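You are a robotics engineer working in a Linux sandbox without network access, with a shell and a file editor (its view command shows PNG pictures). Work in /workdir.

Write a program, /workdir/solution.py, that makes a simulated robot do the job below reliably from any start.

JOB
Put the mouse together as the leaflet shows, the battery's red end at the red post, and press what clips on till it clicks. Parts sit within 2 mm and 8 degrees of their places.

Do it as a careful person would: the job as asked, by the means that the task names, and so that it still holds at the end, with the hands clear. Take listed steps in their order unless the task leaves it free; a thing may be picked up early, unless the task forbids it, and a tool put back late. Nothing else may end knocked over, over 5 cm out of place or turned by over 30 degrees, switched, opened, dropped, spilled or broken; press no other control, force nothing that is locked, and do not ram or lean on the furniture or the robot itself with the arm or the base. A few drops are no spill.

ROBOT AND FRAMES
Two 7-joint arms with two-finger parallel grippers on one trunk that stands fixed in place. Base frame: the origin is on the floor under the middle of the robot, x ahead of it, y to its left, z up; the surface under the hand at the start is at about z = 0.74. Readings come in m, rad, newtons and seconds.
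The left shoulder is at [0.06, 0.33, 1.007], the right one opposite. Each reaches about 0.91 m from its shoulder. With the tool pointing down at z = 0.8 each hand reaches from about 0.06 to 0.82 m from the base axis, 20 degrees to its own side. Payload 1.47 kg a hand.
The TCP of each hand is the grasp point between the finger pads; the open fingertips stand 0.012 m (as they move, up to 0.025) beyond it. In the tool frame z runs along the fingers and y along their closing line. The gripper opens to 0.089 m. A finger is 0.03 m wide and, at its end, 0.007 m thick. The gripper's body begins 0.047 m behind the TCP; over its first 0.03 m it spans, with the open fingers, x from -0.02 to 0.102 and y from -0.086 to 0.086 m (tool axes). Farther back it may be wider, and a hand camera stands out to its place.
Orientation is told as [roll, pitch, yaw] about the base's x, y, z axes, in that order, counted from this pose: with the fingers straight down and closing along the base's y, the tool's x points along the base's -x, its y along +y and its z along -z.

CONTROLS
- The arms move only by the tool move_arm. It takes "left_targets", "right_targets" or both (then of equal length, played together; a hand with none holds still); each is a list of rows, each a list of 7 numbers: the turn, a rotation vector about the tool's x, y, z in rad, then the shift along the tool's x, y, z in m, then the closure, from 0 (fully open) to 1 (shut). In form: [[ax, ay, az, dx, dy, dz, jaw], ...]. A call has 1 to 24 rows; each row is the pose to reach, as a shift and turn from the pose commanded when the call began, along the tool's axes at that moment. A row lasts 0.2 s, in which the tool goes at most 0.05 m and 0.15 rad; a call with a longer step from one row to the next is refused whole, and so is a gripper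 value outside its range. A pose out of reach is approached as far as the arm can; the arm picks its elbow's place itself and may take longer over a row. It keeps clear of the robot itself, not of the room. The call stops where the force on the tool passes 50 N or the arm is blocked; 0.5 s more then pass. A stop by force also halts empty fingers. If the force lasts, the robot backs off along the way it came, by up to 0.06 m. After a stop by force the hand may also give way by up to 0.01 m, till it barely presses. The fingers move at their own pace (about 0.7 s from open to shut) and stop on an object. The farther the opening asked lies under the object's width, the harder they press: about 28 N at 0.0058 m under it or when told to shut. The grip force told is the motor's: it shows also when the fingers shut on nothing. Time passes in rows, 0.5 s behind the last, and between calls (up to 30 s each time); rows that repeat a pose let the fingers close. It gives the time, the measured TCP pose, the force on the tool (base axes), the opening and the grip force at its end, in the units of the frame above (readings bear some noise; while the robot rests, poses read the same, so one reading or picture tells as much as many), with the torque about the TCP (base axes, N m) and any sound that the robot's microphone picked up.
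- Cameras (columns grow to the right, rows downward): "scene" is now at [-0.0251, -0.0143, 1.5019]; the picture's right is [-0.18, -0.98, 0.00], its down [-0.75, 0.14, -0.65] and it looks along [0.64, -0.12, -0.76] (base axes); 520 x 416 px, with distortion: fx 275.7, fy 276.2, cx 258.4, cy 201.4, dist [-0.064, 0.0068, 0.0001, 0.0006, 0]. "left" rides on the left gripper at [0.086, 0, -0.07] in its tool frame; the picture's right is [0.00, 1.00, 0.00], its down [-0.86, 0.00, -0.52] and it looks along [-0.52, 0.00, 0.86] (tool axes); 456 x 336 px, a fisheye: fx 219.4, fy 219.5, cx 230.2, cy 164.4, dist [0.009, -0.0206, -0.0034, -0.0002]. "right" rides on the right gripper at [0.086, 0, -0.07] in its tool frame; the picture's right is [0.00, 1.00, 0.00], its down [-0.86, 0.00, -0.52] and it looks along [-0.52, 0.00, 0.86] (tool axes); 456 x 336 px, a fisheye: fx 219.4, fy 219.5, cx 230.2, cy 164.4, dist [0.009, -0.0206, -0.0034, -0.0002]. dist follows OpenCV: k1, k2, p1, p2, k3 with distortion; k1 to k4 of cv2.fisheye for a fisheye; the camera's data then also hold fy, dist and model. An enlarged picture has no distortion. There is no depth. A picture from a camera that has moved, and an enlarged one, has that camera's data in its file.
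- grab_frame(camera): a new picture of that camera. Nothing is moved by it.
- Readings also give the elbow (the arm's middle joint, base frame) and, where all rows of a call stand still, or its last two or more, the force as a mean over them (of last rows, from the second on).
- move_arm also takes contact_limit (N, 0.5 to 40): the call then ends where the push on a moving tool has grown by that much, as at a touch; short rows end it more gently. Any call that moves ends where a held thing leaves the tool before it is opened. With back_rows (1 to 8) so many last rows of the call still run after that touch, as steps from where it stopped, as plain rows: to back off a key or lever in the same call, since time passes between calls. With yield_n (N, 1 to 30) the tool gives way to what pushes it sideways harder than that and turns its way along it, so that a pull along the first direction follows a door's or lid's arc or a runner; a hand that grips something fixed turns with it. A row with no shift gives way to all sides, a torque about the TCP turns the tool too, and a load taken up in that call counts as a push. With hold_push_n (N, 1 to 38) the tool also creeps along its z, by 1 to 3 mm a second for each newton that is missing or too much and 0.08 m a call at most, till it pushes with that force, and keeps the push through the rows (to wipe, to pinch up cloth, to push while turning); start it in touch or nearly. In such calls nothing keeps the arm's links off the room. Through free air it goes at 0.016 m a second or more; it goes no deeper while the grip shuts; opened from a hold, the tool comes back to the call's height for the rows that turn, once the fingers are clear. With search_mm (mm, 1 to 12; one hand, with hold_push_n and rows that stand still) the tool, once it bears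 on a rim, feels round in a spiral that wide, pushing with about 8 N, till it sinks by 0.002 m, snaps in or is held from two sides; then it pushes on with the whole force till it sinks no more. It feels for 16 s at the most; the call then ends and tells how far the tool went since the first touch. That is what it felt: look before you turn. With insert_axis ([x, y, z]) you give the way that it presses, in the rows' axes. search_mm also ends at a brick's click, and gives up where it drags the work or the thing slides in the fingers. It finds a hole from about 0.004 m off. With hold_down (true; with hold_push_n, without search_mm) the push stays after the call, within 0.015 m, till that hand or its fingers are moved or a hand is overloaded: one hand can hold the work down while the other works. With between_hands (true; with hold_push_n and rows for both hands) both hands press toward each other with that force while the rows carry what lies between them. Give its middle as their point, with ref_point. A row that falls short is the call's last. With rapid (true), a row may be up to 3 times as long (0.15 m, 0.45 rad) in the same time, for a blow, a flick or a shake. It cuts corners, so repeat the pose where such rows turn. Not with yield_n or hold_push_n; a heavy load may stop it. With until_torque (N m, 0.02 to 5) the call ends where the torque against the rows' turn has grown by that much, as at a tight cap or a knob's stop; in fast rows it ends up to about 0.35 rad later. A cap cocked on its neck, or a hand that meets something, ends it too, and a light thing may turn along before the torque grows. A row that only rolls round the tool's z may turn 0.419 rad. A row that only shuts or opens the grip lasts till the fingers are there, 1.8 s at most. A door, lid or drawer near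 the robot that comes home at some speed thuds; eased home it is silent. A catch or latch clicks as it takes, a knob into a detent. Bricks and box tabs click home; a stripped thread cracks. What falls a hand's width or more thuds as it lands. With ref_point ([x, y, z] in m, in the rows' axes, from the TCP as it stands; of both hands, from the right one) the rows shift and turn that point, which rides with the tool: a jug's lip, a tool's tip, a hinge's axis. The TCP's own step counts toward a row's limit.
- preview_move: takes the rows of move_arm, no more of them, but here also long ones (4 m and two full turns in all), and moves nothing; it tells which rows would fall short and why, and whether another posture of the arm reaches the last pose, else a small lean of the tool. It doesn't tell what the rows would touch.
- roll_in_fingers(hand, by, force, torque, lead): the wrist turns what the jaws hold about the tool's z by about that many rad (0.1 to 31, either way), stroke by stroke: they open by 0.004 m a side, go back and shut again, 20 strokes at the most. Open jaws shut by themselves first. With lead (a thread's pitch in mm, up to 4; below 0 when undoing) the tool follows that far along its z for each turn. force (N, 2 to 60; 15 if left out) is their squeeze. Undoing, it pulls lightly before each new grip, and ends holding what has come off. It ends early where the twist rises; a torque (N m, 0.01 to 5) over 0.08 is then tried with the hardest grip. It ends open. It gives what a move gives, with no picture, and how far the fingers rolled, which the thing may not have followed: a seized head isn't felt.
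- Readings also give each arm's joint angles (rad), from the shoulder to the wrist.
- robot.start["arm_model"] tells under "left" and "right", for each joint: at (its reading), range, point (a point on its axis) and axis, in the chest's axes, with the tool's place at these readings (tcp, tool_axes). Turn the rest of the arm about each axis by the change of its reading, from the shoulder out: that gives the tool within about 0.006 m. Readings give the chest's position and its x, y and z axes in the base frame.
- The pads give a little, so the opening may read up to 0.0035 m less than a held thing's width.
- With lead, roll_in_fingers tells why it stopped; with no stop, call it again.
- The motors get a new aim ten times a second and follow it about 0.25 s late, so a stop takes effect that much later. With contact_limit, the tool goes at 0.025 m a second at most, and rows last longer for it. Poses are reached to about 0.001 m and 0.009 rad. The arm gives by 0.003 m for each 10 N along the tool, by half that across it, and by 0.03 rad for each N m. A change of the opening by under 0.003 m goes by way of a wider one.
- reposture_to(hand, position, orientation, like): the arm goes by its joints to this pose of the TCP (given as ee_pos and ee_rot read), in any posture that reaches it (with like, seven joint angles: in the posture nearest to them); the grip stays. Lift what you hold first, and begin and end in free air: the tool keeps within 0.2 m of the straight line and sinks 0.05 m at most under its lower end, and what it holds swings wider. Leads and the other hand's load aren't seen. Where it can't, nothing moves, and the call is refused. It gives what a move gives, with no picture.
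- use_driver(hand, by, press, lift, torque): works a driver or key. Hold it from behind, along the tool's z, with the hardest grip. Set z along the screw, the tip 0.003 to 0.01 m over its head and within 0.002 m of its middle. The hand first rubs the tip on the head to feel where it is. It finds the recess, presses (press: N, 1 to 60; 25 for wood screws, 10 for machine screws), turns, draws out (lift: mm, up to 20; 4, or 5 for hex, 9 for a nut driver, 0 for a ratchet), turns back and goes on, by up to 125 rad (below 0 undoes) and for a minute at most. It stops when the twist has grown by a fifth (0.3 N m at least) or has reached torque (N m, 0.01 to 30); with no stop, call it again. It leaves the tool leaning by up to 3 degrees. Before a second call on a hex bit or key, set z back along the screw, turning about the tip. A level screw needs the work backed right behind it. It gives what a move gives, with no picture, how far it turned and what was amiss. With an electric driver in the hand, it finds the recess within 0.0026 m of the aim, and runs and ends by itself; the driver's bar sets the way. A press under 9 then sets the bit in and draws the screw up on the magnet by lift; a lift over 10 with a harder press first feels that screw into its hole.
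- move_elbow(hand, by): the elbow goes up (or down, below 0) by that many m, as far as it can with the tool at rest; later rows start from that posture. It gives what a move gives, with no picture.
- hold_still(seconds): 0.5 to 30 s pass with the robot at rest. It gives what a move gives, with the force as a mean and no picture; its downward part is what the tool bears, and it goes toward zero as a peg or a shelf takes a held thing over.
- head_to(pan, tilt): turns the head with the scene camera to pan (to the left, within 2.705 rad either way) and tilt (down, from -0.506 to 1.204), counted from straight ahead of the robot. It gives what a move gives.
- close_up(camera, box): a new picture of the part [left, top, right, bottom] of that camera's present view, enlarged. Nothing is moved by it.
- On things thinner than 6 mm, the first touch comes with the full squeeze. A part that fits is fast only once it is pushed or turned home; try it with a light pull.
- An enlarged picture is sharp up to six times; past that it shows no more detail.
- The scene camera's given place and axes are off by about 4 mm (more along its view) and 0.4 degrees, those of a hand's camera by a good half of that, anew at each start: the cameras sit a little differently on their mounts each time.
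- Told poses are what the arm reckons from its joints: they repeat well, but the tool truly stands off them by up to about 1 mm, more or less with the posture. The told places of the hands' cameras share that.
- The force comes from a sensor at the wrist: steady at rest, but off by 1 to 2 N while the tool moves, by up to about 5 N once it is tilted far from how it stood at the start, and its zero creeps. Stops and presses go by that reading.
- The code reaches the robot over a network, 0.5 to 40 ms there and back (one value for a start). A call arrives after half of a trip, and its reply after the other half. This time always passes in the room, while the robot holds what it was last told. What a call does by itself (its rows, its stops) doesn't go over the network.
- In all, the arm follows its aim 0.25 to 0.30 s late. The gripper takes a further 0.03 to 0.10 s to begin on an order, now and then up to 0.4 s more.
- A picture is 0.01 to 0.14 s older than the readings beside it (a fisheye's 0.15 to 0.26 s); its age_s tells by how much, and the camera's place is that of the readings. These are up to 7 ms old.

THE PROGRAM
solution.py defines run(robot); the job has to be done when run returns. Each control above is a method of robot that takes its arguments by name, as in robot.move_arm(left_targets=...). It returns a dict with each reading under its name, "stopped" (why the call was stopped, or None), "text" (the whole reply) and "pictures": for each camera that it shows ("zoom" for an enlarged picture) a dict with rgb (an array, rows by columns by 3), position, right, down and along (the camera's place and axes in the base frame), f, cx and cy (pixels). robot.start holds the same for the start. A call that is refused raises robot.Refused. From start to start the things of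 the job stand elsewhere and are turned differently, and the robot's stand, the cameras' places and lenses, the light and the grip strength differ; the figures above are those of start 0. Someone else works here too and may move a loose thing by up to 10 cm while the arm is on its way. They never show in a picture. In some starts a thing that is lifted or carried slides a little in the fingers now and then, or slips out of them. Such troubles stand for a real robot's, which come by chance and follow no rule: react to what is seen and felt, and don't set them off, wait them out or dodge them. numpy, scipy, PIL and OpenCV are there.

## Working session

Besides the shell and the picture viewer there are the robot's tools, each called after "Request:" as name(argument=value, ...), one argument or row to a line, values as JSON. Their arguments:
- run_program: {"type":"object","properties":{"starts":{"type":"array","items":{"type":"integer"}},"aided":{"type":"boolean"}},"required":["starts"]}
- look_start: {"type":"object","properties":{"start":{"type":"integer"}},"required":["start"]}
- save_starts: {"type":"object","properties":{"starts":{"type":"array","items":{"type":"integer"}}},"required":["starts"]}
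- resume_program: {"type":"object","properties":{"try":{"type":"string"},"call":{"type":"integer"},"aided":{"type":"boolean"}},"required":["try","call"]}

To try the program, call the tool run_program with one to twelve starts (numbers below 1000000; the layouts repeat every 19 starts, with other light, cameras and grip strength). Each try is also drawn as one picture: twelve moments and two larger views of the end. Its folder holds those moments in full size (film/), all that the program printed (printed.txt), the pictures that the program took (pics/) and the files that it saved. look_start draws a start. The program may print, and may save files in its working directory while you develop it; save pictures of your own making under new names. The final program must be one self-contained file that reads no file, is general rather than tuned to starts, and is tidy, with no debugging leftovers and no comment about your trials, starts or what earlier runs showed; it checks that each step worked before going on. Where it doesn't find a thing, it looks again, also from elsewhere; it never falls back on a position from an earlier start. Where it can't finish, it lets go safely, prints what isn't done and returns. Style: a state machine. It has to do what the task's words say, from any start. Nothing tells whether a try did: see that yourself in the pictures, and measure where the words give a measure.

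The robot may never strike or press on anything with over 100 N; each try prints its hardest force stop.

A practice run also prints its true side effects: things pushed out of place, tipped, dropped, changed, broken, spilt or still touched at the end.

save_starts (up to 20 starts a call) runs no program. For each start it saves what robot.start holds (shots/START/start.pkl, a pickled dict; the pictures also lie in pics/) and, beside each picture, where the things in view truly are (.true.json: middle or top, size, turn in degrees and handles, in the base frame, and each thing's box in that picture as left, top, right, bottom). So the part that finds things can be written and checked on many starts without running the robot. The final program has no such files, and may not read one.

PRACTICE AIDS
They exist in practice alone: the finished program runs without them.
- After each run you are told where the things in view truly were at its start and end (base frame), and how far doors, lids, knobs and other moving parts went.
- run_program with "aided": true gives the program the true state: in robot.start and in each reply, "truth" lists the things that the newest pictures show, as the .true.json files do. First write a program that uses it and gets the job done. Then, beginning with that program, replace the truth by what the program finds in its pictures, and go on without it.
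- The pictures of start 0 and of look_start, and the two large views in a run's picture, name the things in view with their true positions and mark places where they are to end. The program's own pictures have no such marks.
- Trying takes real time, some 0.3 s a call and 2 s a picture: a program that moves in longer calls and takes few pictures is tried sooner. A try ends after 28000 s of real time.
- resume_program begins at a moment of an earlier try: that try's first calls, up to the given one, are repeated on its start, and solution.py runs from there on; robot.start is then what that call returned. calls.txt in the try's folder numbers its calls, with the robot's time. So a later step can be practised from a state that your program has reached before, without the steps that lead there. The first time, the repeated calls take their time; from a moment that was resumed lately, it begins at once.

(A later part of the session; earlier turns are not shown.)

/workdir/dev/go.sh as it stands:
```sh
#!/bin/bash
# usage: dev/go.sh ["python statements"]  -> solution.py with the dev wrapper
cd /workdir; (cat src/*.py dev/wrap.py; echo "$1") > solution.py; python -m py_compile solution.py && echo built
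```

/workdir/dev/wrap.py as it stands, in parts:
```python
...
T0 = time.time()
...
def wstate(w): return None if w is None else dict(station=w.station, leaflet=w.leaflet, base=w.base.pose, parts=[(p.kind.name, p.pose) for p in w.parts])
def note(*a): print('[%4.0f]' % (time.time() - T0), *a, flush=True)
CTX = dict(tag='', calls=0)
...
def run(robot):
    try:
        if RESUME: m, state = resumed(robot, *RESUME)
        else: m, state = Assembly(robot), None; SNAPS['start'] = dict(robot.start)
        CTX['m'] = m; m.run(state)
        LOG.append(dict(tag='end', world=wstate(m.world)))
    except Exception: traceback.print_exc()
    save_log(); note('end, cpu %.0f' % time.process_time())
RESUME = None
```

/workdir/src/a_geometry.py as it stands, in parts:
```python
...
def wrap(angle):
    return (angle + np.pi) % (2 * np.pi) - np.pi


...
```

Request:
run_program(
  starts=[1,2,3,4,5,6,7,8,9],
  aided=true,
)

```text
start 1: the program ran to its end; ended at 255 s after 107 calls; force stops 0; side effects: none; picture: runs/024_start1/film.png
truly, at the start (base frame, m): yellow lens middle [0.464, -0.215, 0.747], turned 52.0 degrees; mouse circuit board middle [0.572, 0.032, 0.767], turned -90.0 degrees; mouse battery middle [0.703, 0.048, 0.758], turned 94.0 degrees; red microswitch middle [0.503, 0.029, 0.756], turned -70.0 degrees; white speed button middle [0.772, -0.176, 0.763], turned 142.0 degrees; pink button cover middle [0.546, -0.143, 0.761], turned -23.0 degrees; grey button cover middle [0.481, -0.088, 0.753], turned 86.0 degrees; pink palm shell middle [0.564, -0.214, 0.768], turned 113.0 degrees; green t-shirt middle [0.57, -0.572, 0.773], its own corners (two of the hem, then the upper outer ends) [[0.689, -0.609, 0.746], [0.577, -0.51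, 0.746], [0.557, -0.536, 0.745], [0.613, -0.647, 0.745]], the middle of its top edge [0.505, -0.548, 0.749], 20% lying open; yellow basket middle [0.582, -0.566, 0.77], turned -90.0 degrees; green project board middle [0.637, -0.098, 0.753], turned -90.0 degrees
truly, at the end (base frame, m): brass weight middle [0.801, 0.142, 0.748], turned 38.0 degrees; yellow lens middle [0.464, -0.215, 0.747], turned 52.0 degrees; mouse circuit board middle [0.572, 0.032, 0.767], turned -90.0 degrees; mouse battery middle [0.703, 0.048, 0.758], turned 94.0 degrees; red microswitch middle [0.503, 0.029, 0.756], turned -70.0 degrees; white speed button middle [0.772, -0.176, 0.763], turned 142.0 degrees; pink button cover middle [0.546, -0.143, 0.761], turned -23.0 degrees; grey button cover middle [0.481, -0.088, 0.753], turned 86.0 degrees; pink palm shell middle [0.564, -0.214, 0.768], turned 113.0 degrees; blue t-shirt middle [0.569, 0.364, 0.773], its own corners (two of the hem, then the upper outer ends) [[0.689, 0.327, 0.746], [0.576, 0.426, 0.746], [0.557, 0.4, 0.745], [0.613, 0.289, 0.745]], the middle of its top edge [0.505, 0.388, 0.749], 20% lying open; cream basket middle [0.582, 0.37, 0.77], turned -90.0 degrees; green t-shirt middle [0.57, -0.572, 0.773], its own corners (two of the hem, then the upper outer ends) [[0.689, -0.609, 0.746], [0.577, -0.51, 0.746], [0.557, -0.536, 0.745], [0.613, -0.647, 0.745]], the middle of its top edge [0.505, -0.548, 0.749], 20% lying open; yellow basket middle [0.582, -0.566, 0.77], turned -90.0 degrees
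[ 114] cal left [-1.29  0.25 -0.17] [-0.3   0.14  0.03] [-1.22 -1.47 -0.75] [666.48 -98.54 750.59] [ -0.     0.   -90.02]
[ 114] cal right [ 0.88  0.25 -1.88] [-0.08  0.03  0.15] [0. 0. 0.] [666.48 -98.54 750.59] [ -0.     0.   -90.02]
[ 114] === step 0 receiver call 49
[ 128]   located receiver {2: 3.7} [213.6  107.95  -0.51] e[   0.     0.  -101.7] gap -0.51
[ 140]   located lens {2: 4.4} [ 116.97 -203.04  -10.48] e[  0.   0. 142.] gap 0.52
[ 149]   located palm shell {2: 3.1} [  92.5  -113.46    0.19] e[   1.6    0.1 -157. ] gap -0.63
[ 160]   located speed button {2: 4.7} [ 77.73 104.86   0.16] e[   0.    -0.  -128.2] gap 0.16
[ 170]   located pink cover {2: 3.3} [  21.35 -145.02  -12.74] e[81.1 -4.  67.3] gap -0.19
[ 180]   located grey cover {2: 2.3} [  17.77 -175.22  -25.97] e[-79.1 -14.1 176.4] gap -1.53
[ 180]      survey was off by 8.2 mm 6 deg
[ 194]   located weight {2: 3.7} [-44.42 145.1   -3.19] e[ 0.   0.  98.5] gap -0.69
[ 204]   located microswitch {2: 6.4} [-126.71 -163.64    0.47] e[   0.    -0.  -159.7] gap 0.47
[ 204]      survey was off by 1.8 mm 180 deg
[ 216]   located battery {2: 2.7} [-146.12   35.75    7.11] e[-180.    -0.  -176.3] gap 0.16
[ 225]   located microswitch {2: 6.9} [-205.86  -57.4     0.16] e[   0.     0.  -111.4] gap 0.16
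[ 225]      survey was off by 1.3 mm 180 deg
[ 235]   located weight {2: 4.6} [-239.88  133.58   -2.74] e[ 0.   0.  95.7] gap -0.24
[ 238] snapshot 107
[ 238] end, cpu 39

start 2: the program ran to its end; ended at 265 s after 114 calls; force stops 0; side effects: none; picture: runs/024_start2/film.png
truly, at the start (base frame, m): blue receiver middle [0.635, -0.209, 0.759], turned 41.0 degrees; brass weight middle [0.48, -0.034, 0.746], turned -89.0 degrees; brass weight middle [0.515, 0.014, 0.759], turned 176.0 degrees; mouse circuit board middle [0.572, 0.032, 0.767], turned -90.0 degrees; grey scroll wheel middle [0.732, -0.223, 0.764], turned -90.0 degrees; mouse battery middle [0.775, 0.189, 0.758], turned 35.0 degrees; white speed button middle [0.718, 0.054, 0.763], turned 156.0 degrees; pink button cover middle [0.756, -0.13, 0.761], turned 127.0 degrees; grey button cover middle [0.622, -0.254, 0.761], turned 16.0 degrees; pink palm shell middle [0.745, -0.323, 0.768], turned -132.0 degrees; blue t-shirt middle [0.569, 0.364, 0.773], its own corners (two of the hem, then the upper outer ends) [[0.689, 0.327, 0.746], [0.576, 0.426, 0.746], [0.557, 0.4, 0.745], [0.613, 0.289, 0.745]], the middle of its top edge [0.505, 0.388, 0.749], 20% lying open; cream basket middle [0.582, 0.37, 0.77], turned -90.0 degrees; green project board middle [0.637, -0.098, 0.753], turned -90.0 degrees
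truly, at the end (base frame, m): blue receiver middle [0.635, -0.209, 0.759], turned 41.0 degrees; brass weight middle [0.48, -0.034, 0.746], turned -89.0 degrees; brass weight middle [0.515, 0.014, 0.759], turned 176.0 degrees; mouse circuit board middle [0.572, 0.032, 0.767], turned -90.0 degrees; grey scroll wheel middle [0.732, -0.223, 0.764], turned -90.0 degrees; mouse battery middle [0.775, 0.189, 0.758], turned 35.0 degrees; red microswitch middle [0.515, -0.094, 0.756], turned 124.0 degrees; white speed button middle [0.718, 0.054, 0.763], turned 156.0 degrees; pink button cover middle [0.756, -0.13, 0.761], turned 127.0 degrees; grey button cover middle [0.622, -0.254, 0.761], turned 16.0 degrees; pink palm shell middle [0.745, -0.323, 0.768], turned -132.0 degrees; blue t-shirt middle [0.569, 0.364, 0.773], its own corners (two of the hem, then the upper outer ends) [[0.689, 0.327, 0.746], [0.576, 0.426, 0.746], [0.557, 0.4, 0.745], [0.613, 0.289, 0.745]], the middle of its top edge [0.505, 0.388, 0.749], 20% lying open; cream basket middle [0.582, 0.37, 0.77], turned -90.0 degrees; green t-shirt middle [0.57, -0.572, 0.773], its own corners (two of the hem, then the upper outer ends) [[0.689, -0.609, 0.746], [0.577, -0.51, 0.746], [0.557, -0.536, 0.745], [0.613, -0.647, 0.745]], the middle of its top edge [0.505, -0.548, 0.749], 20% lying open; yellow basket middle [0.582, -0.566, 0.77], turned -90.0 degrees
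[ 135] cal left [ 0.74 -4.14  0.96] [-0.18  0.02  0.22] [ 0.73 -0.33  0.9 ] [667.07 -97.84 751.34] [  0.    -0.   -89.97]
[ 135] cal right [ 0.23  1.64 -3.67] [-0.17  0.02  0.05] [0. 0. 0.] [667.07 -97.84 751.34] [  0.    -0.   -89.97]
[ 135] === step 0 receiver call 51
[ 154]   located palm shell {2: 2.8} [244.5   60.28   0.29] e[  0.   0. -42.] gap 0.29
[ 165]   located grey cover {2: 3.0} [176.98 -72.61 -13.07] e[-81.1  -4.  105.5] gap -0.52
[ 175]   located receiver {2: 3.5} [111.   -32.15   0.11] e[ -0.    0.  130.4] gap 0.11
[ 191]   located pink cover {2: 2.6} [ 65.89  97.73 -12.94] e[  81.1   -4.  -143.4] gap -0.39
[ 202]   located microswitch {2: 6.0} [  -4.15 -152.08   -0.23] e[  -0.     0.  -145.8] gap -0.23
[ 202]      survey was off by 1.0 mm 180 deg
[ 213]   located microswitch {2: 6.4} [-48.95 -58.96   0.  ] e[  -0.    -0.  -122.5] gap 0.00
[ 213]      survey was off by 0.5 mm 180 deg
[ 226]   located weight {2: 5.0} [ -64.25 -186.78   -5.76] e[ -90.     0.  -178.7] gap -0.76
[ 235]   located weight {2: 5.3} [-112.17 -151.88    8.11] e[-0.   0.  84.9] gap -0.39
[ 255]   located speed button {2: 4.8} [-151.91   51.09    0.81] e[  -0.    -0.  -114.3] gap 0.81
[ 264]   located lens {2: 6.4} [-247.83  -46.11    0.42] e[  0.    0.  177.2] gap 0.42
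[ 276]   located battery {2: 2.6} [-286.99  108.62    6.68] e[180.   -0.  124.5] gap -0.27
[ 283] snapshot 114
[ 283] end, cpu 36

start 3: the program ran to its end; ended at 251 s after 108 calls; force stops 0; side effects: none; picture: runs/024_start3/film.png
truly, at the start (base frame, m): brass weight middle [0.562, 0.175, 0.759], turned -164.0 degrees; mouse circuit board middle [0.572, 0.132, 0.767], turned -90.0 degrees; mouse battery middle [0.664, 0.104, 0.758], turned 147.0 degrees; white speed button middle [0.471, 0.133, 0.747], turned -91.0 degrees; pink button cover middle [0.553, -0.078, 0.761], turned 43.0 degrees; grey button cover middle [0.773, 0.078, 0.76], turned -37.0 degrees; pink palm shell middle [0.76, -0.249, 0.768], turned -8.0 degrees; green project board middle [0.637, 0.002, 0.753], turned -90.0 degrees; black mouse base middle [0.667, 0.002, 0.761], turned -90.0 degrees; blue t-shirt middle [0.569, 0.464, 0.773], its own corners (two of the hem, then the upper outer ends) [[0.689, 0.427, 0.746], [0.576, 0.526, 0.746], [0.557, 0.5, 0.745], [0.613, 0.389, 0.745]], the middle of its top edge [0.505, 0.488, 0.749], 20% lying open; cream basket middle [0.582, 0.47, 0.77], turned -90.0 degrees; green t-shirt middle [0.57, -0.472, 0.773], its own corners (two of the hem, then the upper outer ends) [[0.689, -0.509, 0.746], [0.577, -0.41, 0.746], [0.557, -0.436, 0.745], [0.613, -0.547, 0.745]], the middle of its top edge [0.505, -0.448, 0.749], 20% lying open
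truly, at the end (base frame, m): brass weight middle [0.562, 0.175, 0.759], turned -164.0 degrees; yellow lens middle [0.762, 0.179, 0.758], turned -158.0 degrees; mouse circuit board middle [0.572, 0.132, 0.767], turned -90.0 degrees; mouse battery middle [0.664, 0.104, 0.758], turned 147.0 degrees; red microswitch middle [0.472, -0.003, 0.745], turned -72.0 degrees; white speed button middle [0.471, 0.133, 0.747], turned -91.0 degrees; pink button cover middle [0.553, -0.078, 0.761], turned 43.0 degrees; grey button cover middle [0.773, 0.078, 0.76], turned -37.0 degrees; pink palm shell middle [0.76, -0.249, 0.768], turned -8.0 degrees; green t-shirt middle [0.57, -0.472, 0.773], its own corners (two of the hem, then the upper outer ends) [[0.689, -0.509, 0.746], [0.577, -0.41, 0.746], [0.557, -0.436, 0.745], [0.613, -0.547, 0.745]], the middle of its top edge [0.505, -0.448, 0.749], 20% lying open; blue t-shirt middle [0.569, 0.464, 0.773], its own corners (two of the hem, then the upper outer ends) [[0.689, 0.427, 0.746], [0.576, 0.526, 0.746], [0.557, 0.5, 0.745], [0.613, 0.389, 0.745]], the middle of its top edge [0.505, 0.488, 0.749], 20% lying open; yellow basket middle [0.582, -0.466, 0.77], turned -90.0 degrees; cream basket middle [0.582, 0.47, 0.77], turned -90.0 degrees
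[ 126] cal left [-1.81 -0.43  1.93] [-0.1   0.16 -0.01] [0. 0. 0.] [667.79   1.47 751.78] [  0.    -0.   -89.99]
[ 126] cal right [ 0.33  0.04 -3.44] [-0.18  0.02 -0.18] [ 0.75 -0.48  0.78] [667.79   1.47 751.78] [  0.    -0.   -89.99]
[ 126] === step 0 receiver call 50
[ 137]   located palm shell {2: 2.2} [255.09 117.93   0.19] e[-0.   0.  82.1] gap 0.19
[ 146]   located receiver {2: 4.6} [86.02 56.12  0.09] e[ -0.    0.  142.8] gap 0.09
[ 155]   located weight {2: 3.6} [ 82.34 123.8   -5.19] e[ -90.     0.  -179.7] gap -0.19
[ 165]   located pink cover {2: 3.5} [  92.77 -145.63  -12.88] e[ 81.1  -4.  132.9] gap -0.34
[ 173]   located microswitch {2: 6.5} [   4.83 -194.91  -10.6 ] e[   0.     0.  -162.2] gap 0.40
[ 173]      survey was off by 1.7 mm 179 deg
[ 186]   located microswitch {2: 6.8} [-67.05 -77.86   0.53] e[  0.    0.  -92.3] gap 0.53
[ 186]      survey was off by 1.0 mm 180 deg
[ 196]   located grey cover {2: 2.4} [-85.78  72.4  -12.01] e[-81.3  -2.3  52.7] gap 0.34
[ 206]   located battery {2: 1.8} [-102.25   -2.99    7.01] e[-180.    -0.  -123.2] gap 0.06
[ 216]   located speed button {2: 3.4} [-131.11 -183.87   -3.8 ] e[-90.    0.  178.8] gap -0.05
[ 216]      survey was off by 11.8 mm 73 deg
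[ 226]   located weight {2: 5.0} [-173.03 -104.65    8.4 ] e[ -0.   -0.  100.8] gap -0.10
[ 235]   located lens {2: 5.3} [-177.16   95.24    0.83] e[ -0.   -0.  111.7] gap 0.83
[ 239] snapshot 108
[ 239] end, cpu 43

start 4: the program ran to its end; ended at 240 s after 108 calls; force stops 0; side effects: none; picture: runs/024_start4/film.png
truly, at the start (base frame, m): blue receiver middle [0.53, 0.078, 0.748], turned -168.0 degrees; brass weight middle [0.651, 0.103, 0.759], turned -30.0 degrees; mouse circuit board middle [0.622, 0.182, 0.767], turned -90.0 degrees; mouse battery middle [0.74, 0.327, 0.758], turned -9.0 degrees; white speed button middle [0.588, -0.024, 0.763], turned -23.0 degrees; pink button cover middle [0.666, -0.211, 0.761], turned 57.0 degrees; grey button cover middle [0.722, -0.036, 0.761], turned 54.0 degrees; pink palm shell middle [0.518, 0.188, 0.764], turned 133.0 degrees; blue t-shirt middle [0.619, 0.514, 0.773], its own corners (two of the hem, then the upper outer ends) [[0.739, 0.477, 0.746], [0.626, 0.576, 0.746], [0.607, 0.55, 0.745], [0.663, 0.439, 0.745]], the middle of its top edge [0.555, 0.538, 0.749], 20% lying open; cream basket middle [0.632, 0.52, 0.77], turned -90.0 degrees
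truly, at the end (base frame, m): blue receiver middle [0.53, 0.078, 0.748], turned -168.0 degrees; brass weight middle [0.651, 0.103, 0.759], turned -30.0 degrees; mouse circuit board middle [0.622, 0.182, 0.767], turned -90.0 degrees; mouse battery middle [0.74, 0.327, 0.758], turned -9.0 degrees; red microswitch middle [0.796, 0.335, 0.756], turned -55.0 degrees; white speed button middle [0.588, -0.024, 0.763], turned -23.0 degrees; pink button cover middle [0.666, -0.211, 0.761], turned 57.0 degrees; grey button cover middle [0.722, -0.036, 0.761], turned 54.0 degrees; pink palm shell middle [0.518, 0.188, 0.764], turned 133.0 degrees; green t-shirt middle [0.62, -0.422, 0.773], its own corners (two of the hem, then the upper outer ends) [[0.739, -0.459, 0.746], [0.627, -0.36, 0.746], [0.607, -0.386, 0.745], [0.663, -0.497, 0.745]], the middle of its top edge [0.555, -0.398, 0.749], 20% lying open; blue t-shirt middle [0.619, 0.514, 0.773], its own corners (two of the hem, then the upper outer ends) [[0.739, 0.477, 0.746], [0.626, 0.576, 0.746], [0.607, 0.55, 0.745], [0.663, 0.439, 0.745]], the middle of its top edge [0.555, 0.538, 0.749], 20% lying open; yellow basket middle [0.632, -0.416, 0.77], turned -90.0 degrees; cream basket middle [0.632, 0.52, 0.77], turned -90.0 degrees
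[ 111] cal left [ 0.73  0.8  -2.71] [-0.18 -0.17  0.2 ] [0. 0. 0.] [716.97  52.55 751.3 ] [ -0.     0.   -89.96]
[ 111] cal right [-0.45 -0.91  2.92] [-0.19  0.38 -0.18] [-0.03  0.71  0.65] [716.97  52.55 751.3 ] [ -0.     0.   -89.96]
[ 111] === step 0 receiver call 50
[ 126]   located pink cover {2: 3.1} [282.67 -79.19 -12.76] e[ 81.1  -4.  147.5] gap -0.21
[ 142]   located grey cover {2: 3.0} [121.28  -3.61 -12.96] e[-81.1  -4.  144.2] gap -0.41
[ 157]   located speed button {2: 5.0} [  75.79 -128.83    0.33] e[  -0.    -0.  -113.3] gap 0.33
[ 170]   located receiver {2: 4.5} [ -25.96 -187.06  -10.74] e[ -0.    0.  102.3] gap 0.26
[ 179]   located weight {2: 5.4} [-50.87 -65.97   8.32] e[-0.   0.  79.2] gap -0.18
[ 192]   located weight {2: 5.5} [-92.88  47.86   8.57] e[ -0.   -0.  100.3] gap 0.07
[ 206]   located palm shell {2: 2.4} [-154.71 -213.91   -6.51] e[  -4.8    6.6 -136.2] gap -0.75
[ 206]      survey was off by 6.4 mm 1 deg
[ 220]   located lens {2: 6.1} [-165.    -38.01    0.19] e[  0.   -0.  127.4] gap 0.19
[ 229]   located microswitch {2: 6.8} [-241.91  -64.72    0.31] e[   0.    0. -176.] gap 0.31
[ 229]      survey was off by 0.9 mm 179 deg
[ 239]   located battery {2: 2.8} [-274.9    23.44    7.28] e[-180.     0.    80.6] gap 0.33
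[ 251]   located microswitch {2: 6.4} [-283.12   79.26    0.24] e[   0.    0. -145.] gap 0.24
[ 251]      survey was off by 1.1 mm 179 deg
[ 254] snapshot 108
[ 254] end, cpu 34

start 5: the program ran to its end; ended at 266 s after 110 calls; force stops 0; side effects: none; picture: runs/024_start5/film.png
truly, at the start (base frame, m): brass weight middle [0.58, -0.204, 0.759], turned -172.0 degrees; yellow lens middle [0.713, 0.022, 0.758], turned -91.0 degrees; mouse circuit board middle [0.572, -0.018, 0.767], turned -90.0 degrees; mouse battery middle [0.667, 0.07, 0.758], turned -55.0 degrees; white speed button middle [0.463, -0.147, 0.752], turned -136.0 degrees; pink button cover middle [0.58, -0.146, 0.761], turned -31.0 degrees; grey button cover middle [0.733, -0.337, 0.761], turned 130.0 degrees; pink palm shell middle [0.58, -0.407, 0.768], turned -2.0 degrees; green t-shirt middle [0.569, -0.622, 0.773], its own corners (two of the hem, then the upper outer ends) [[0.689, -0.659, 0.746], [0.576, -0.56, 0.746], [0.557, -0.587, 0.745], [0.613, -0.697, 0.745]], the middle of its top edge [0.505, -0.599, 0.749], 20% lying open; blue t-shirt middle [0.569, 0.314, 0.773], its own corners (two of the hem, then the upper outer ends) [[0.689, 0.277, 0.746], [0.576, 0.376, 0.746], [0.557, 0.349, 0.745], [0.613, 0.239, 0.745]], the middle of its top edge [0.505, 0.337, 0.749], 20% lying open; yellow basket middle [0.582, -0.616, 0.77], turned -90.0 degrees; green project board middle [0.637, -0.148, 0.753], turned -90.0 degrees; cream basket middle [0.582, 0.32, 0.77], turned -90.0 degrees; black mouse base middle [0.667, -0.148, 0.761], turned -90.0 degrees
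truly, at the end (base frame, m): blue receiver middle [0.608, -0.287, 0.759], turned 97.0 degrees; brass weight middle [0.58, -0.204, 0.759], turned -172.0 degrees; yellow lens middle [0.713, 0.022, 0.758], turned -91.0 degrees; mouse circuit board middle [0.572, -0.018, 0.767], turned -90.0 degrees; mouse battery middle [0.667, 0.07, 0.758], turned -55.0 degrees; red microswitch middle [0.499, -0.189, 0.756], turned -68.0 degrees; red microswitch middle [0.642, -0.009, 0.756], turned 102.0 degrees; white speed button middle [0.463, -0.147, 0.752], turned -136.0 degrees; pink button cover middle [0.58, -0.146, 0.761], turned -31.0 degrees; grey button cover middle [0.733, -0.337, 0.761], turned 130.0 degrees; pink palm shell middle [0.58, -0.407, 0.768], turned -2.0 degrees; blue t-shirt middle [0.569, 0.314, 0.773], its own corners (two of the hem, then the upper outer ends) [[0.689, 0.277, 0.746], [0.576, 0.376, 0.746], [0.557, 0.349, 0.745], [0.613, 0.239, 0.745]], the middle of its top edge [0.505, 0.337, 0.749], 20% lying open; cream basket middle [0.582, 0.32, 0.77], turned -90.0 degrees; green t-shirt middle [0.569, -0.622, 0.773], its own corners (two of the hem, then the upper outer ends) [[0.689, -0.659, 0.746], [0.576, -0.56, 0.746], [0.557, -0.587, 0.745], [0.613, -0.697, 0.745]], the middle of its top edge [0.505, -0.599, 0.749], 20% lying open; yellow basket middle [0.582, -0.616, 0.77], turned -90.0 degrees; green project board middle [0.637, -0.148, 0.753], turned -90.0 degrees
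[ 160] cal left [-1.89 -1.82 -2.78] [-0.16  0.01 -0.13] [-0.44  0.22 -0.91] [ 666.65 -148.02  750.66] [ -0.     0.   -89.99]
[ 160] cal right [ 1.56 -2.59  1.19] [-0.27 -0.02  0.05] [0. 0. 0.] [ 666.65 -148.02  750.66] [ -0.     0.   -89.99]
[ 160] === step 0 receiver call 49
[ 177]   located palm shell {2: 2.2} [259.7  -61.51   0.26] e[ 1.4  0.3 87.8] gap -0.48
[ 190]   located grey cover {2: 2.0} [205.31  96.37 -13.05] e[ -81.1   -4.  -140.5] gap -0.50
[ 190]      survey was off by 4.2 mm 2 deg
[ 202]   located receiver {2: 4.7} [138.99 -58.7   -0.1 ] e[   0.     0.  -173.2] gap -0.10
[ 212]   located weight {2: 6.0} [ 56.09 -86.81   8.46] e[ 0. -0. 83.] gap -0.04
[ 222]   located microswitch {2: 6.1} [  41.01 -167.78    0.7 ] e[   0.    0. -158.] gap 0.70
[ 222]      survey was off by 3.3 mm 179 deg
[ 231]   located speed button {2: 3.4} [  -1.22 -203.78  -10.47] e[  0.  -0. 134.] gap 0.53
[ 249]   located pink cover {2: 3.2} [ -29.67 -108.01  -12.87] e[81.1 -4.  59. ] gap -0.32
[ 262]   located weight {2: 5.7} [-86.58 126.17  -2.55] e[ 0.  0. 98.] gap -0.05
[ 262]      survey was off by 1.8 mm 74 deg
[ 273]   located microswitch {2: 6.2} [-138.98  -24.73    0.2 ] e[  -0.     0.  -168.8] gap 0.20
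[ 273]      survey was off by 0.8 mm 179 deg
[ 282]   located lens {2: 6.2} [-169.83   46.17    0.53] e[ -0.   0. 179.] gap 0.53
[ 296]   located battery {2: 2.6} [-217.68    0.41    7.09] e[180.   0.  35.] gap 0.14
[ 301] snapshot 110
[ 301] end, cpu 61

start 6: the program ran to its end; ended at 247 s after 108 calls; force stops 0; side effects: none; picture: runs/024_start6/film.png
truly, at the start (base frame, m): blue receiver middle [0.614, -0.173, 0.759], turned 137.0 degrees; brass weight middle [0.691, 0.085, 0.759], turned -28.0 degrees; brass weight middle [0.544, 0.013, 0.759], turned 170.0 degrees; yellow lens middle [0.584, 0.078, 0.758], turned 116.0 degrees; mouse circuit board middle [0.572, 0.132, 0.767], turned -90.0 degrees; grey scroll wheel middle [0.732, -0.123, 0.764], turned -90.0 degrees; mouse battery middle [0.676, 0.199, 0.758], turned 16.0 degrees; red microswitch middle [0.57, -0.016, 0.756], turned 138.0 degrees; white speed button middle [0.472, -0.047, 0.747], turned 89.0 degrees; pink button cover middle [0.739, -0.293, 0.76], turned -16.0 degrees; grey button cover middle [0.593, -0.212, 0.761], turned 12.0 degrees; pink palm shell middle [0.521, -0.16, 0.768], turned 28.0 degrees; green t-shirt middle [0.57, -0.472, 0.773], its own corners (two of the hem, then the upper outer ends) [[0.689, -0.509, 0.746], [0.577, -0.41, 0.746], [0.557, -0.436, 0.745], [0.613, -0.547, 0.745]], the middle of its top edge [0.505, -0.448, 0.749], 20% lying open; yellow basket middle [0.582, -0.466, 0.77], turned -90.0 degrees; green project board middle [0.637, 0.002, 0.753], turned -90.0 degrees; black mouse base middle [0.667, 0.002, 0.761], turned -90.0 degrees
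truly, at the end (base frame, m): brass weight middle [0.544, 0.013, 0.759], turned 170.0 degrees; yellow lens middle [0.584, 0.078, 0.758], turned 116.0 degrees; mouse circuit board middle [0.572, 0.132, 0.767], turned -90.0 degrees; mouse battery middle [0.676, 0.199, 0.758], turned 16.0 degrees; white speed button middle [0.472, -0.047, 0.747], turned 89.0 degrees; pink button cover middle [0.739, -0.293, 0.76], turned -16.0 degrees; grey button cover middle [0.593, -0.212, 0.761], turned 12.0 degrees; pink palm shell middle [0.521, -0.16, 0.768], turned 28.0 degrees; green t-shirt middle [0.57, -0.472, 0.773], its own corners (two of the hem, then the upper outer ends) [[0.689, -0.509, 0.746], [0.577, -0.41, 0.746], [0.557, -0.436, 0.745], [0.613, -0.547, 0.745]], the middle of its top edge [0.505, -0.448, 0.749], 20% lying open; blue t-shirt middle [0.569, 0.464, 0.773], its own corners (two of the hem, then the upper outer ends) [[0.689, 0.427, 0.746], [0.576, 0.526, 0.746], [0.557, 0.5, 0.745], [0.613, 0.389, 0.745]], the middle of its top edge [0.505, 0.488, 0.749], 20% lying open; yellow basket middle [0.582, -0.466, 0.77], turned -90.0 degrees; cream basket middle [0.582, 0.47, 0.77], turned -90.0 degrees
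[ 118] cal left [-1.78 -0.   -1.45] [-0.21 -0.02 -0.02] [ 0.58 -0.19  0.43] [667.16   1.95 751.15] [  0.     0.   -90.07]
[ 118] cal right [-3.11 -2.47 -0.93] [-0.34  0.16 -0.27] [0. 0. 0.] [667.16   1.95 751.15] [  0.     0.   -90.07]
[ 118] === step 0 receiver call 49
[ 135]   located pink cover {2: 3.4} [271.27  45.94 -12.47] e[89.7 -5.9 74.4] gap 0.38
[ 146]   located grey cover {2: 2.8} [ 233.88 -102.23  -12.15] e[-82.5  -3.8 101.9] gap -0.17
[ 155]   located receiver {2: 5.3} [175.14 -52.69   0.21] e[   0.    -0.  -133.4] gap 0.21
[ 167]   located palm shell {2: 2.5} [ 150.29 -123.02    0.28] e[  0.   -0.  117.6] gap 0.28
[ 177]   located speed button {2: 3.4} [  49.61 -182.94   -3.75] e[-90.    0.  179.1] gap 0.00
[ 186]   located microswitch {2: 7.1} [ 18.13 -96.87   0.74] e[   0.     0.  -132.2] gap 0.74
[ 186]      survey was off by 1.3 mm 180 deg
[ 194]   located weight {2: 4.7} [ -10.68 -122.87    8.39] e[ -0.   -0.  100.8] gap -0.11
[ 215]   located lens {2: 6.4} [-75.9  -83.03   0.28] e[   0.     0.  -153.8] gap 0.28
[ 225]   located weight {2: 5.9} [-82.91  23.97   8.11] e[  0.   -0.  118.4] gap -0.39
[ 234]   located microswitch {2: 7.0} [-152.27   77.7    -0.01] e[-0.  -0.  87.1] gap -0.01
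[ 234]      survey was off by 1.2 mm 179 deg
[ 243]   located battery {2: 2.5} [-196.84    8.94    6.99] e[-180.    -0.   105.9] gap 0.04
[ 245] snapshot 108
[ 245] end, cpu 40

start 7: the program ran to its end; ended at 256 s after 109 calls; force stops 0; side effects: none; picture: runs/024_start7/film.png
truly, at the start (base frame, m): blue receiver middle [0.523, 0.21, 0.759], turned -106.0 degrees; brass weight middle [0.694, 0.285, 0.759], turned -101.0 degrees; yellow lens middle [0.649, 0.092, 0.758], turned -105.0 degrees; mouse circuit board middle [0.572, 0.132, 0.767], turned -90.0 degrees; mouse battery middle [0.799, 0.359, 0.747], turned -48.0 degrees; red microswitch middle [0.484, 0.272, 0.743], turned -73.0 degrees; white speed button middle [0.681, 0.145, 0.763], turned -128.0 degrees; pink button cover middle [0.544, -0.002, 0.761], turned 172.0 degrees; grey button cover middle [0.644, -0.25, 0.761], turned -74.0 degrees; pink palm shell middle [0.547, 0.053, 0.768], turned -49.0 degrees; green project board middle [0.637, 0.002, 0.753], turned -90.0 degrees; black mouse base middle [0.667, 0.002, 0.761], turned -90.0 degrees; blue t-shirt middle [0.569, 0.464, 0.773], its own corners (two of the hem, then the upper outer ends) [[0.689, 0.427, 0.746], [0.576, 0.526, 0.746], [0.557, 0.499, 0.745], [0.613, 0.389, 0.745]], the middle of its top edge [0.505, 0.487, 0.749], 20% lying open; cream basket middle [0.582, 0.47, 0.77], turned -90.0 degrees
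truly, at the end (base frame, m): mouse circuit board middle [0.572, 0.132, 0.767], turned -90.0 degrees; mouse battery middle [0.799, 0.359, 0.747], turned -48.0 degrees; white speed button middle [0.681, 0.145, 0.763], turned -128.0 degrees; pink button cover middle [0.544, -0.002, 0.761], turned 172.0 degrees; grey button cover middle [0.644, -0.25, 0.761], turned -74.0 degrees; pink palm shell middle [0.547, 0.053, 0.768], turned -49.0 degrees; blue t-shirt middle [0.569, 0.464, 0.773], its own corners (two of the hem, then the upper outer ends) [[0.689, 0.427, 0.746], [0.576, 0.526, 0.746], [0.557, 0.499, 0.745], [0.613, 0.389, 0.745]], the middle of its top edge [0.505, 0.487, 0.749], 20% lying open; green t-shirt middle [0.569, -0.472, 0.773], its own corners (two of the hem, then the upper outer ends) [[0.689, -0.509, 0.746], [0.576, -0.41, 0.746], [0.557, -0.437, 0.745], [0.613, -0.547, 0.745]], the middle of its top edge [0.505, -0.449, 0.749], 20% lying open; cream basket middle [0.582, 0.47, 0.77], turned -90.0 degrees; yellow basket middle [0.582, -0.466, 0.77], turned -90.0 degrees
[ 133] cal left [ 1.2  -1.95  0.98] [-0.24  0.    0.08] [0. 0. 0.] [666.25   2.1  749.98] [ -0.     0.   -90.01]
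[ 133] cal right [ 0.   -2.45  0.64] [-0.14  0.25  0.13] [-0.64 -0.39 -1.24] [666.25   2.1  749.98] [ -0.     0.   -90.01]
[ 133] === step 0 receiver call 49
[ 147]   located grey cover {2: 2.0} [224.82 -44.04 -13.22] e[-81.1  -4.   16.3] gap -0.67
[ 157]   located weight {2: 4.3} [ 51.79 121.41  -2.56] e[  0.    0.  102.5] gap -0.06
[ 168]   located pink cover {2: 2.7} [ 21.43 -93.47 -12.97] e[ 81.1  -4.  -97.8] gap -0.42
[ 191]   located palm shell {2: 2.3} [ -31.4  -104.04    0.39] e[-1.4  0.5 40.9] gap -0.40
[ 204]   located lens {2: 5.6} [-89.91 -18.16   0.38] e[  0.   0. 165.] gap 0.38
[ 214]   located speed button {2: 6.1} [-142.84   13.82    0.33] e[  0.    0.  142.2] gap 0.33
[ 231]   located receiver {2: 4.0} [-207.88 -144.02    0.34] e[  0.    0.  163.8] gap 0.34
[ 241]   located microswitch {2: 5.8} [-241.94  -35.28    0.28] e[  -0.     0.  -167.8] gap 0.28
[ 241]      survey was off by 2.3 mm 180 deg
[ 258]   located microswitch {2: 4.9, 3: 4.2} [-271.48 -178.71   -7.79] e[ -90.     0.  -162.8] gap 0.36
[ 258]      survey was off by 3.2 mm 179 deg
[ 269]   located weight {2: 5.1} [-283.16   27.09    8.64] e[ 0.  -0.  87.4] gap 0.14
[ 279]   located battery {2: 2.3} [-356.32  132.46   -3.83] e[-180.    -0.    42.1] gap 0.22
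[ 282] snapshot 109
[ 282] end, cpu 42

start 8: the program ran to its end; ended at 259 s after 110 calls; force stops 0; side effects: none; picture: runs/024_start8/film.png
truly, at the start (base frame, m): blue receiver middle [0.624, 0.153, 0.759], turned -89.0 degrees; brass weight middle [0.628, -0.155, 0.759], turned -163.0 degrees; yellow lens middle [0.471, -0.072, 0.745], turned -10.0 degrees; mouse circuit board middle [0.572, 0.082, 0.767], turned -90.0 degrees; grey scroll wheel middle [0.732, -0.173, 0.764], turned -90.0 degrees; mouse battery middle [0.76, 0.185, 0.758], turned -70.0 degrees; white speed button middle [0.574, 0.016, 0.763], turned 109.0 degrees; pink button cover middle [0.794, 0.079, 0.755], turned 139.0 degrees; grey button cover middle [0.577, -0.019, 0.761], turned 27.0 degrees; pink palm shell middle [0.48, 0.005, 0.766], turned 161.0 degrees; blue t-shirt middle [0.569, 0.414, 0.773], its own corners (two of the hem, then the upper outer ends) [[0.689, 0.377, 0.746], [0.576, 0.476, 0.746], [0.557, 0.449, 0.745], [0.613, 0.339, 0.745]], the middle of its top edge [0.505, 0.437, 0.749], 20% lying open; cream basket middle [0.582, 0.42, 0.77], turned -90.0 degrees; green project board middle [0.637, -0.048, 0.753], turned -90.0 degrees; black mouse base middle [0.667, -0.048, 0.761], turned -90.0 degrees
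truly, at the end (base frame, m): blue receiver middle [0.624, 0.153, 0.759], turned -89.0 degrees; brass weight middle [0.628, -0.155, 0.759], turned -163.0 degrees; yellow lens middle [0.471, -0.072, 0.745], turned -10.0 degrees; mouse circuit board middle [0.572, 0.082, 0.767], turned -90.0 degrees; grey scroll wheel middle [0.732, -0.173, 0.764], turned -90.0 degrees; mouse battery middle [0.76, 0.185, 0.758], turned -70.0 degrees; red microswitch middle [0.551, -0.085, 0.756], turned 93.0 degrees; white speed button middle [0.574, 0.016, 0.763], turned 109.0 degrees; pink button cover middle [0.794, 0.079, 0.755], turned 139.0 degrees; grey button cover middle [0.577, -0.019, 0.761], turned 27.0 degrees; pink palm shell middle [0.48, 0.005, 0.766], turned 161.0 degrees; blue t-shirt middle [0.569, 0.414, 0.773], its own corners (two of the hem, then the upper outer ends) [[0.689, 0.377, 0.746], [0.576, 0.476, 0.746], [0.557, 0.449, 0.745], [0.613, 0.339, 0.745]], the middle of its top edge [0.505, 0.437, 0.749], 20% lying open; cream basket middle [0.582, 0.42, 0.77], turned -90.0 degrees; green t-shirt middle [0.569, -0.522, 0.773], its own corners (two of the hem, then the upper outer ends) [[0.689, -0.559, 0.746], [0.576, -0.46, 0.746], [0.557, -0.487, 0.745], [0.613, -0.597, 0.745]], the middle of its top edge [0.505, -0.499, 0.749], 20% lying open; yellow basket middle [0.582, -0.516, 0.77], turned -90.0 degrees
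[  98] cal left [-0.39 -0.17  2.37] [-0.37 -0.16  0.16] [-0.03 -0.92  2.34] [666.87 -48.13 752.93] [ -0.     0.   -90.07]
[  98] cal right [-0.18 -1.45  4.44] [-0.02 -0.08 -0.  ] [0. 0. 0.] [666.87 -48.13 752.93] [ -0.     0.   -90.07]
[  98] === step 0 receiver call 51
[ 112]   located weight {2: 5.7} [106.96 -38.82   8.6 ] e[ 0.   0.  95.1] gap 0.10
[ 121]   located microswitch {2: 6.0} [  37.13 -115.82    0.45] e[  -0.     0.  -176.8] gap 0.45
[ 121]      survey was off by 1.5 mm 179 deg
[ 129]   located lens {2: 2.3} [  25.36 -189.89   -4.25] e[-180.    74.4   79.9] gap -0.13
[ 140]   located grey cover {2: 2.8} [  -2.73 -112.29  -12.11] e[-82.6  -3.8 116.9] gap -0.18
[ 151]   located palm shell {2: 2.9} [ -60.39 -206.8    -7.31] e[  -3.8   12.4 -108.3] gap -0.00
[ 160]   located weight {2: 4.2} [-56.89  71.54   8.12] e[  0.    0.  101.1] gap -0.38
[ 168]   located speed button {2: 6.5} [-64.05 -92.92   0.77] e[  -0.     0.  -160.5] gap 0.77
[ 181]   located pink cover {2: 2.7} [-102.58  136.38  -27.1 ] e[  78.4  -20.7 -131.6] gap -0.51
[ 181]      survey was off by 4.1 mm 3 deg
[ 190]   located receiver {2: 4.0} [-200.79  -43.39    0.2 ] e[  -0.    0. -179.] gap 0.20
[ 197]   located microswitch {2: 6.8} [-215.82 -126.32    0.37] e[   0.     0.  -100.4] gap 0.37
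[ 207]   located battery {2: 2.7} [-232.82   92.61    6.95] e[-180.   -0.   20.] gap 0.00
[ 209] snapshot 110
[ 209] end, cpu 39

start 9: the program ran to its end; ended at 254 s after 108 calls; force stops 0; side effects: none; picture: runs/024_start9/film.png
truly, at the start (base frame, m): brass weight middle [0.475, 0.048, 0.748], turned -77.0 degrees; brass weight middle [0.618, 0.004, 0.759], turned -72.0 degrees; yellow lens middle [0.547, -0.205, 0.758], turned -176.0 degrees; mouse circuit board middle [0.572, 0.082, 0.767], turned -90.0 degrees; mouse battery middle [0.707, 0.265, 0.754], turned -118.0 degrees; white speed button middle [0.735, -0.331, 0.763], turned 157.0 degrees; pink button cover middle [0.473, -0.105, 0.756], turned -171.0 degrees; grey button cover middle [0.489, -0.262, 0.756], turned 57.0 degrees; pink palm shell middle [0.58, -0.103, 0.768], turned 84.0 degrees; blue t-shirt middle [0.569, 0.414, 0.773], its own corners (two of the hem, then the upper outer ends) [[0.689, 0.377, 0.746], [0.576, 0.476, 0.746], [0.557, 0.45, 0.745], [0.613, 0.339, 0.745]], the middle of its top edge [0.505, 0.438, 0.749], 20% lying open; cream basket middle [0.582, 0.42, 0.77], turned -90.0 degrees; green project board middle [0.637, -0.048, 0.753], turned -90.0 degrees; black mouse base middle [0.667, -0.048, 0.761], turned -90.0 degrees
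truly, at the end (base frame, m): brass weight middle [0.475, 0.048, 0.748], turned -77.0 degrees; brass weight middle [0.618, 0.004, 0.759], turned -72.0 degrees; yellow lens middle [0.547, -0.205, 0.758], turned -176.0 degrees; mouse circuit board middle [0.572, 0.082, 0.767], turned -90.0 degrees; mouse battery middle [0.707, 0.265, 0.754], turned -118.0 degrees; white speed button middle [0.735, -0.331, 0.763], turned 157.0 degrees; pink button cover middle [0.473, -0.105, 0.756], turned -171.0 degrees; grey button cover middle [0.489, -0.262, 0.756], turned 57.0 degrees; pink palm shell middle [0.58, -0.103, 0.768], turned 84.0 degrees; blue t-shirt middle [0.569, 0.414, 0.773], its own corners (two of the hem, then the upper outer ends) [[0.689, 0.377, 0.746], [0.576, 0.476, 0.746], [0.557, 0.45, 0.745], [0.613, 0.339, 0.745]], the middle of its top edge [0.505, 0.438, 0.749], 20% lying open; green t-shirt middle [0.57, -0.522, 0.773], its own corners (two of the hem, then the upper outer ends) [[0.689, -0.559, 0.746], [0.577, -0.46, 0.746], [0.557, -0.486, 0.745], [0.613, -0.597, 0.745]], the middle of its top edge [0.505, -0.498, 0.749], 20% lying open; cream basket middle [0.582, 0.42, 0.77], turned -90.0 degrees; yellow basket middle [0.582, -0.516, 0.77], turned -90.0 degrees
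[ 127] cal left [-0.03 -0.42 -2.31] [-0.15  0.19 -0.1 ] [0.7  0.12 1.27] [666.89 -47.39 751.03] [ -0.     0.   -89.99]
[ 127] cal right [0.08 0.81 1.49] [-0.02 -0.17  0.25] [0. 0. 0.] [666.89 -47.39 751.03] [ -0.     0.   -89.99]
[ 127] === step 0 receiver call 50
[ 142]   located speed button {2: 5.0} [283.08  68.05   0.29] e[  -0.     0.  -112.8] gap 0.29
[ 152]   located grey cover {2: 2.0} [ 239.49 -181.13  -28.09] e[-76.5 -22.5 146.9] gap -0.59
[ 161]   located lens {2: 6.4} [ 157.09 -119.79    0.05] e[-0.  -0.  93.9] gap 0.05
[ 173]   located receiver {2: 3.4} [83.06 90.11  0.03] e[-0.  -0.  94.8] gap 0.03
[ 183]   located microswitch {2: 6.5} [82.96 18.09 -0.01] e[  -0.    -0.  -103.3] gap -0.01
[ 183]      survey was off by 1.0 mm 179 deg
[ 195]   located pink cover {2: 3.2} [  64.6  -155.54   -9.  ] e[ 82.3  11.  -81.5] gap -0.84
[ 210]   located palm shell {2: 3.2} [ 29.81 -84.37   0.31] e[  1.    0.3 173.9] gap -0.25
[ 219]   located weight {2: 5.0} [-51.94 -48.81   7.81] e[-0.  -0.  95.4] gap -0.69
[ 231]   located weight {2: 5.6} [ -96.1 -192.1   -2.2] e[ 0.   0.  90.2] gap 0.30
[ 231]      survey was off by 4.1 mm 0 deg
[ 240]   located microswitch {2: 5.8} [-285.1   165.02  -11.02] e[  0.    0.  145.8] gap -0.02
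[ 240]      survey was off by 2.1 mm 179 deg
[ 247]   located battery {2: 2.3} [-312.12   39.93    3.23] e[179.6 -16.2 -27.5] gap 0.57
[ 247]      survey was off by 6.0 mm 20 deg
[ 249] snapshot 108
[ 249] end, cpu 41
```

```bash
cd /workdir; python - <<'E'
p='/workdir/dev/wrap.py'; s=open(p).read()
s=s.replace("def note(*a): print('[%4.0f]' % (time.time() - T0), *a, flush=True)","""import builtins
NOTES = open('notes.txt', 'w')
def note(*a): builtins.print('[%4.0f]' % (time.time() - T0), *a, flush=True, file=NOTES)
def print(*a): note('!!!', *a); CTX['said'] = CTX.get('said', []) + [' '.join(map(str, a))]""")
s=s.replace("    except Exception: traceback.print_exc()\n","    except Exception: traceback.print_exc(file=NOTES); builtins.print(traceback.format_exc()[-400:])\n    builtins.print(len(CTX.get('said', [])), CTX.get('said', [''])[-1])\n")
open(p,'w').write(s)
E
dev/go.sh "CTX['all']=True"
```

```text
built
```

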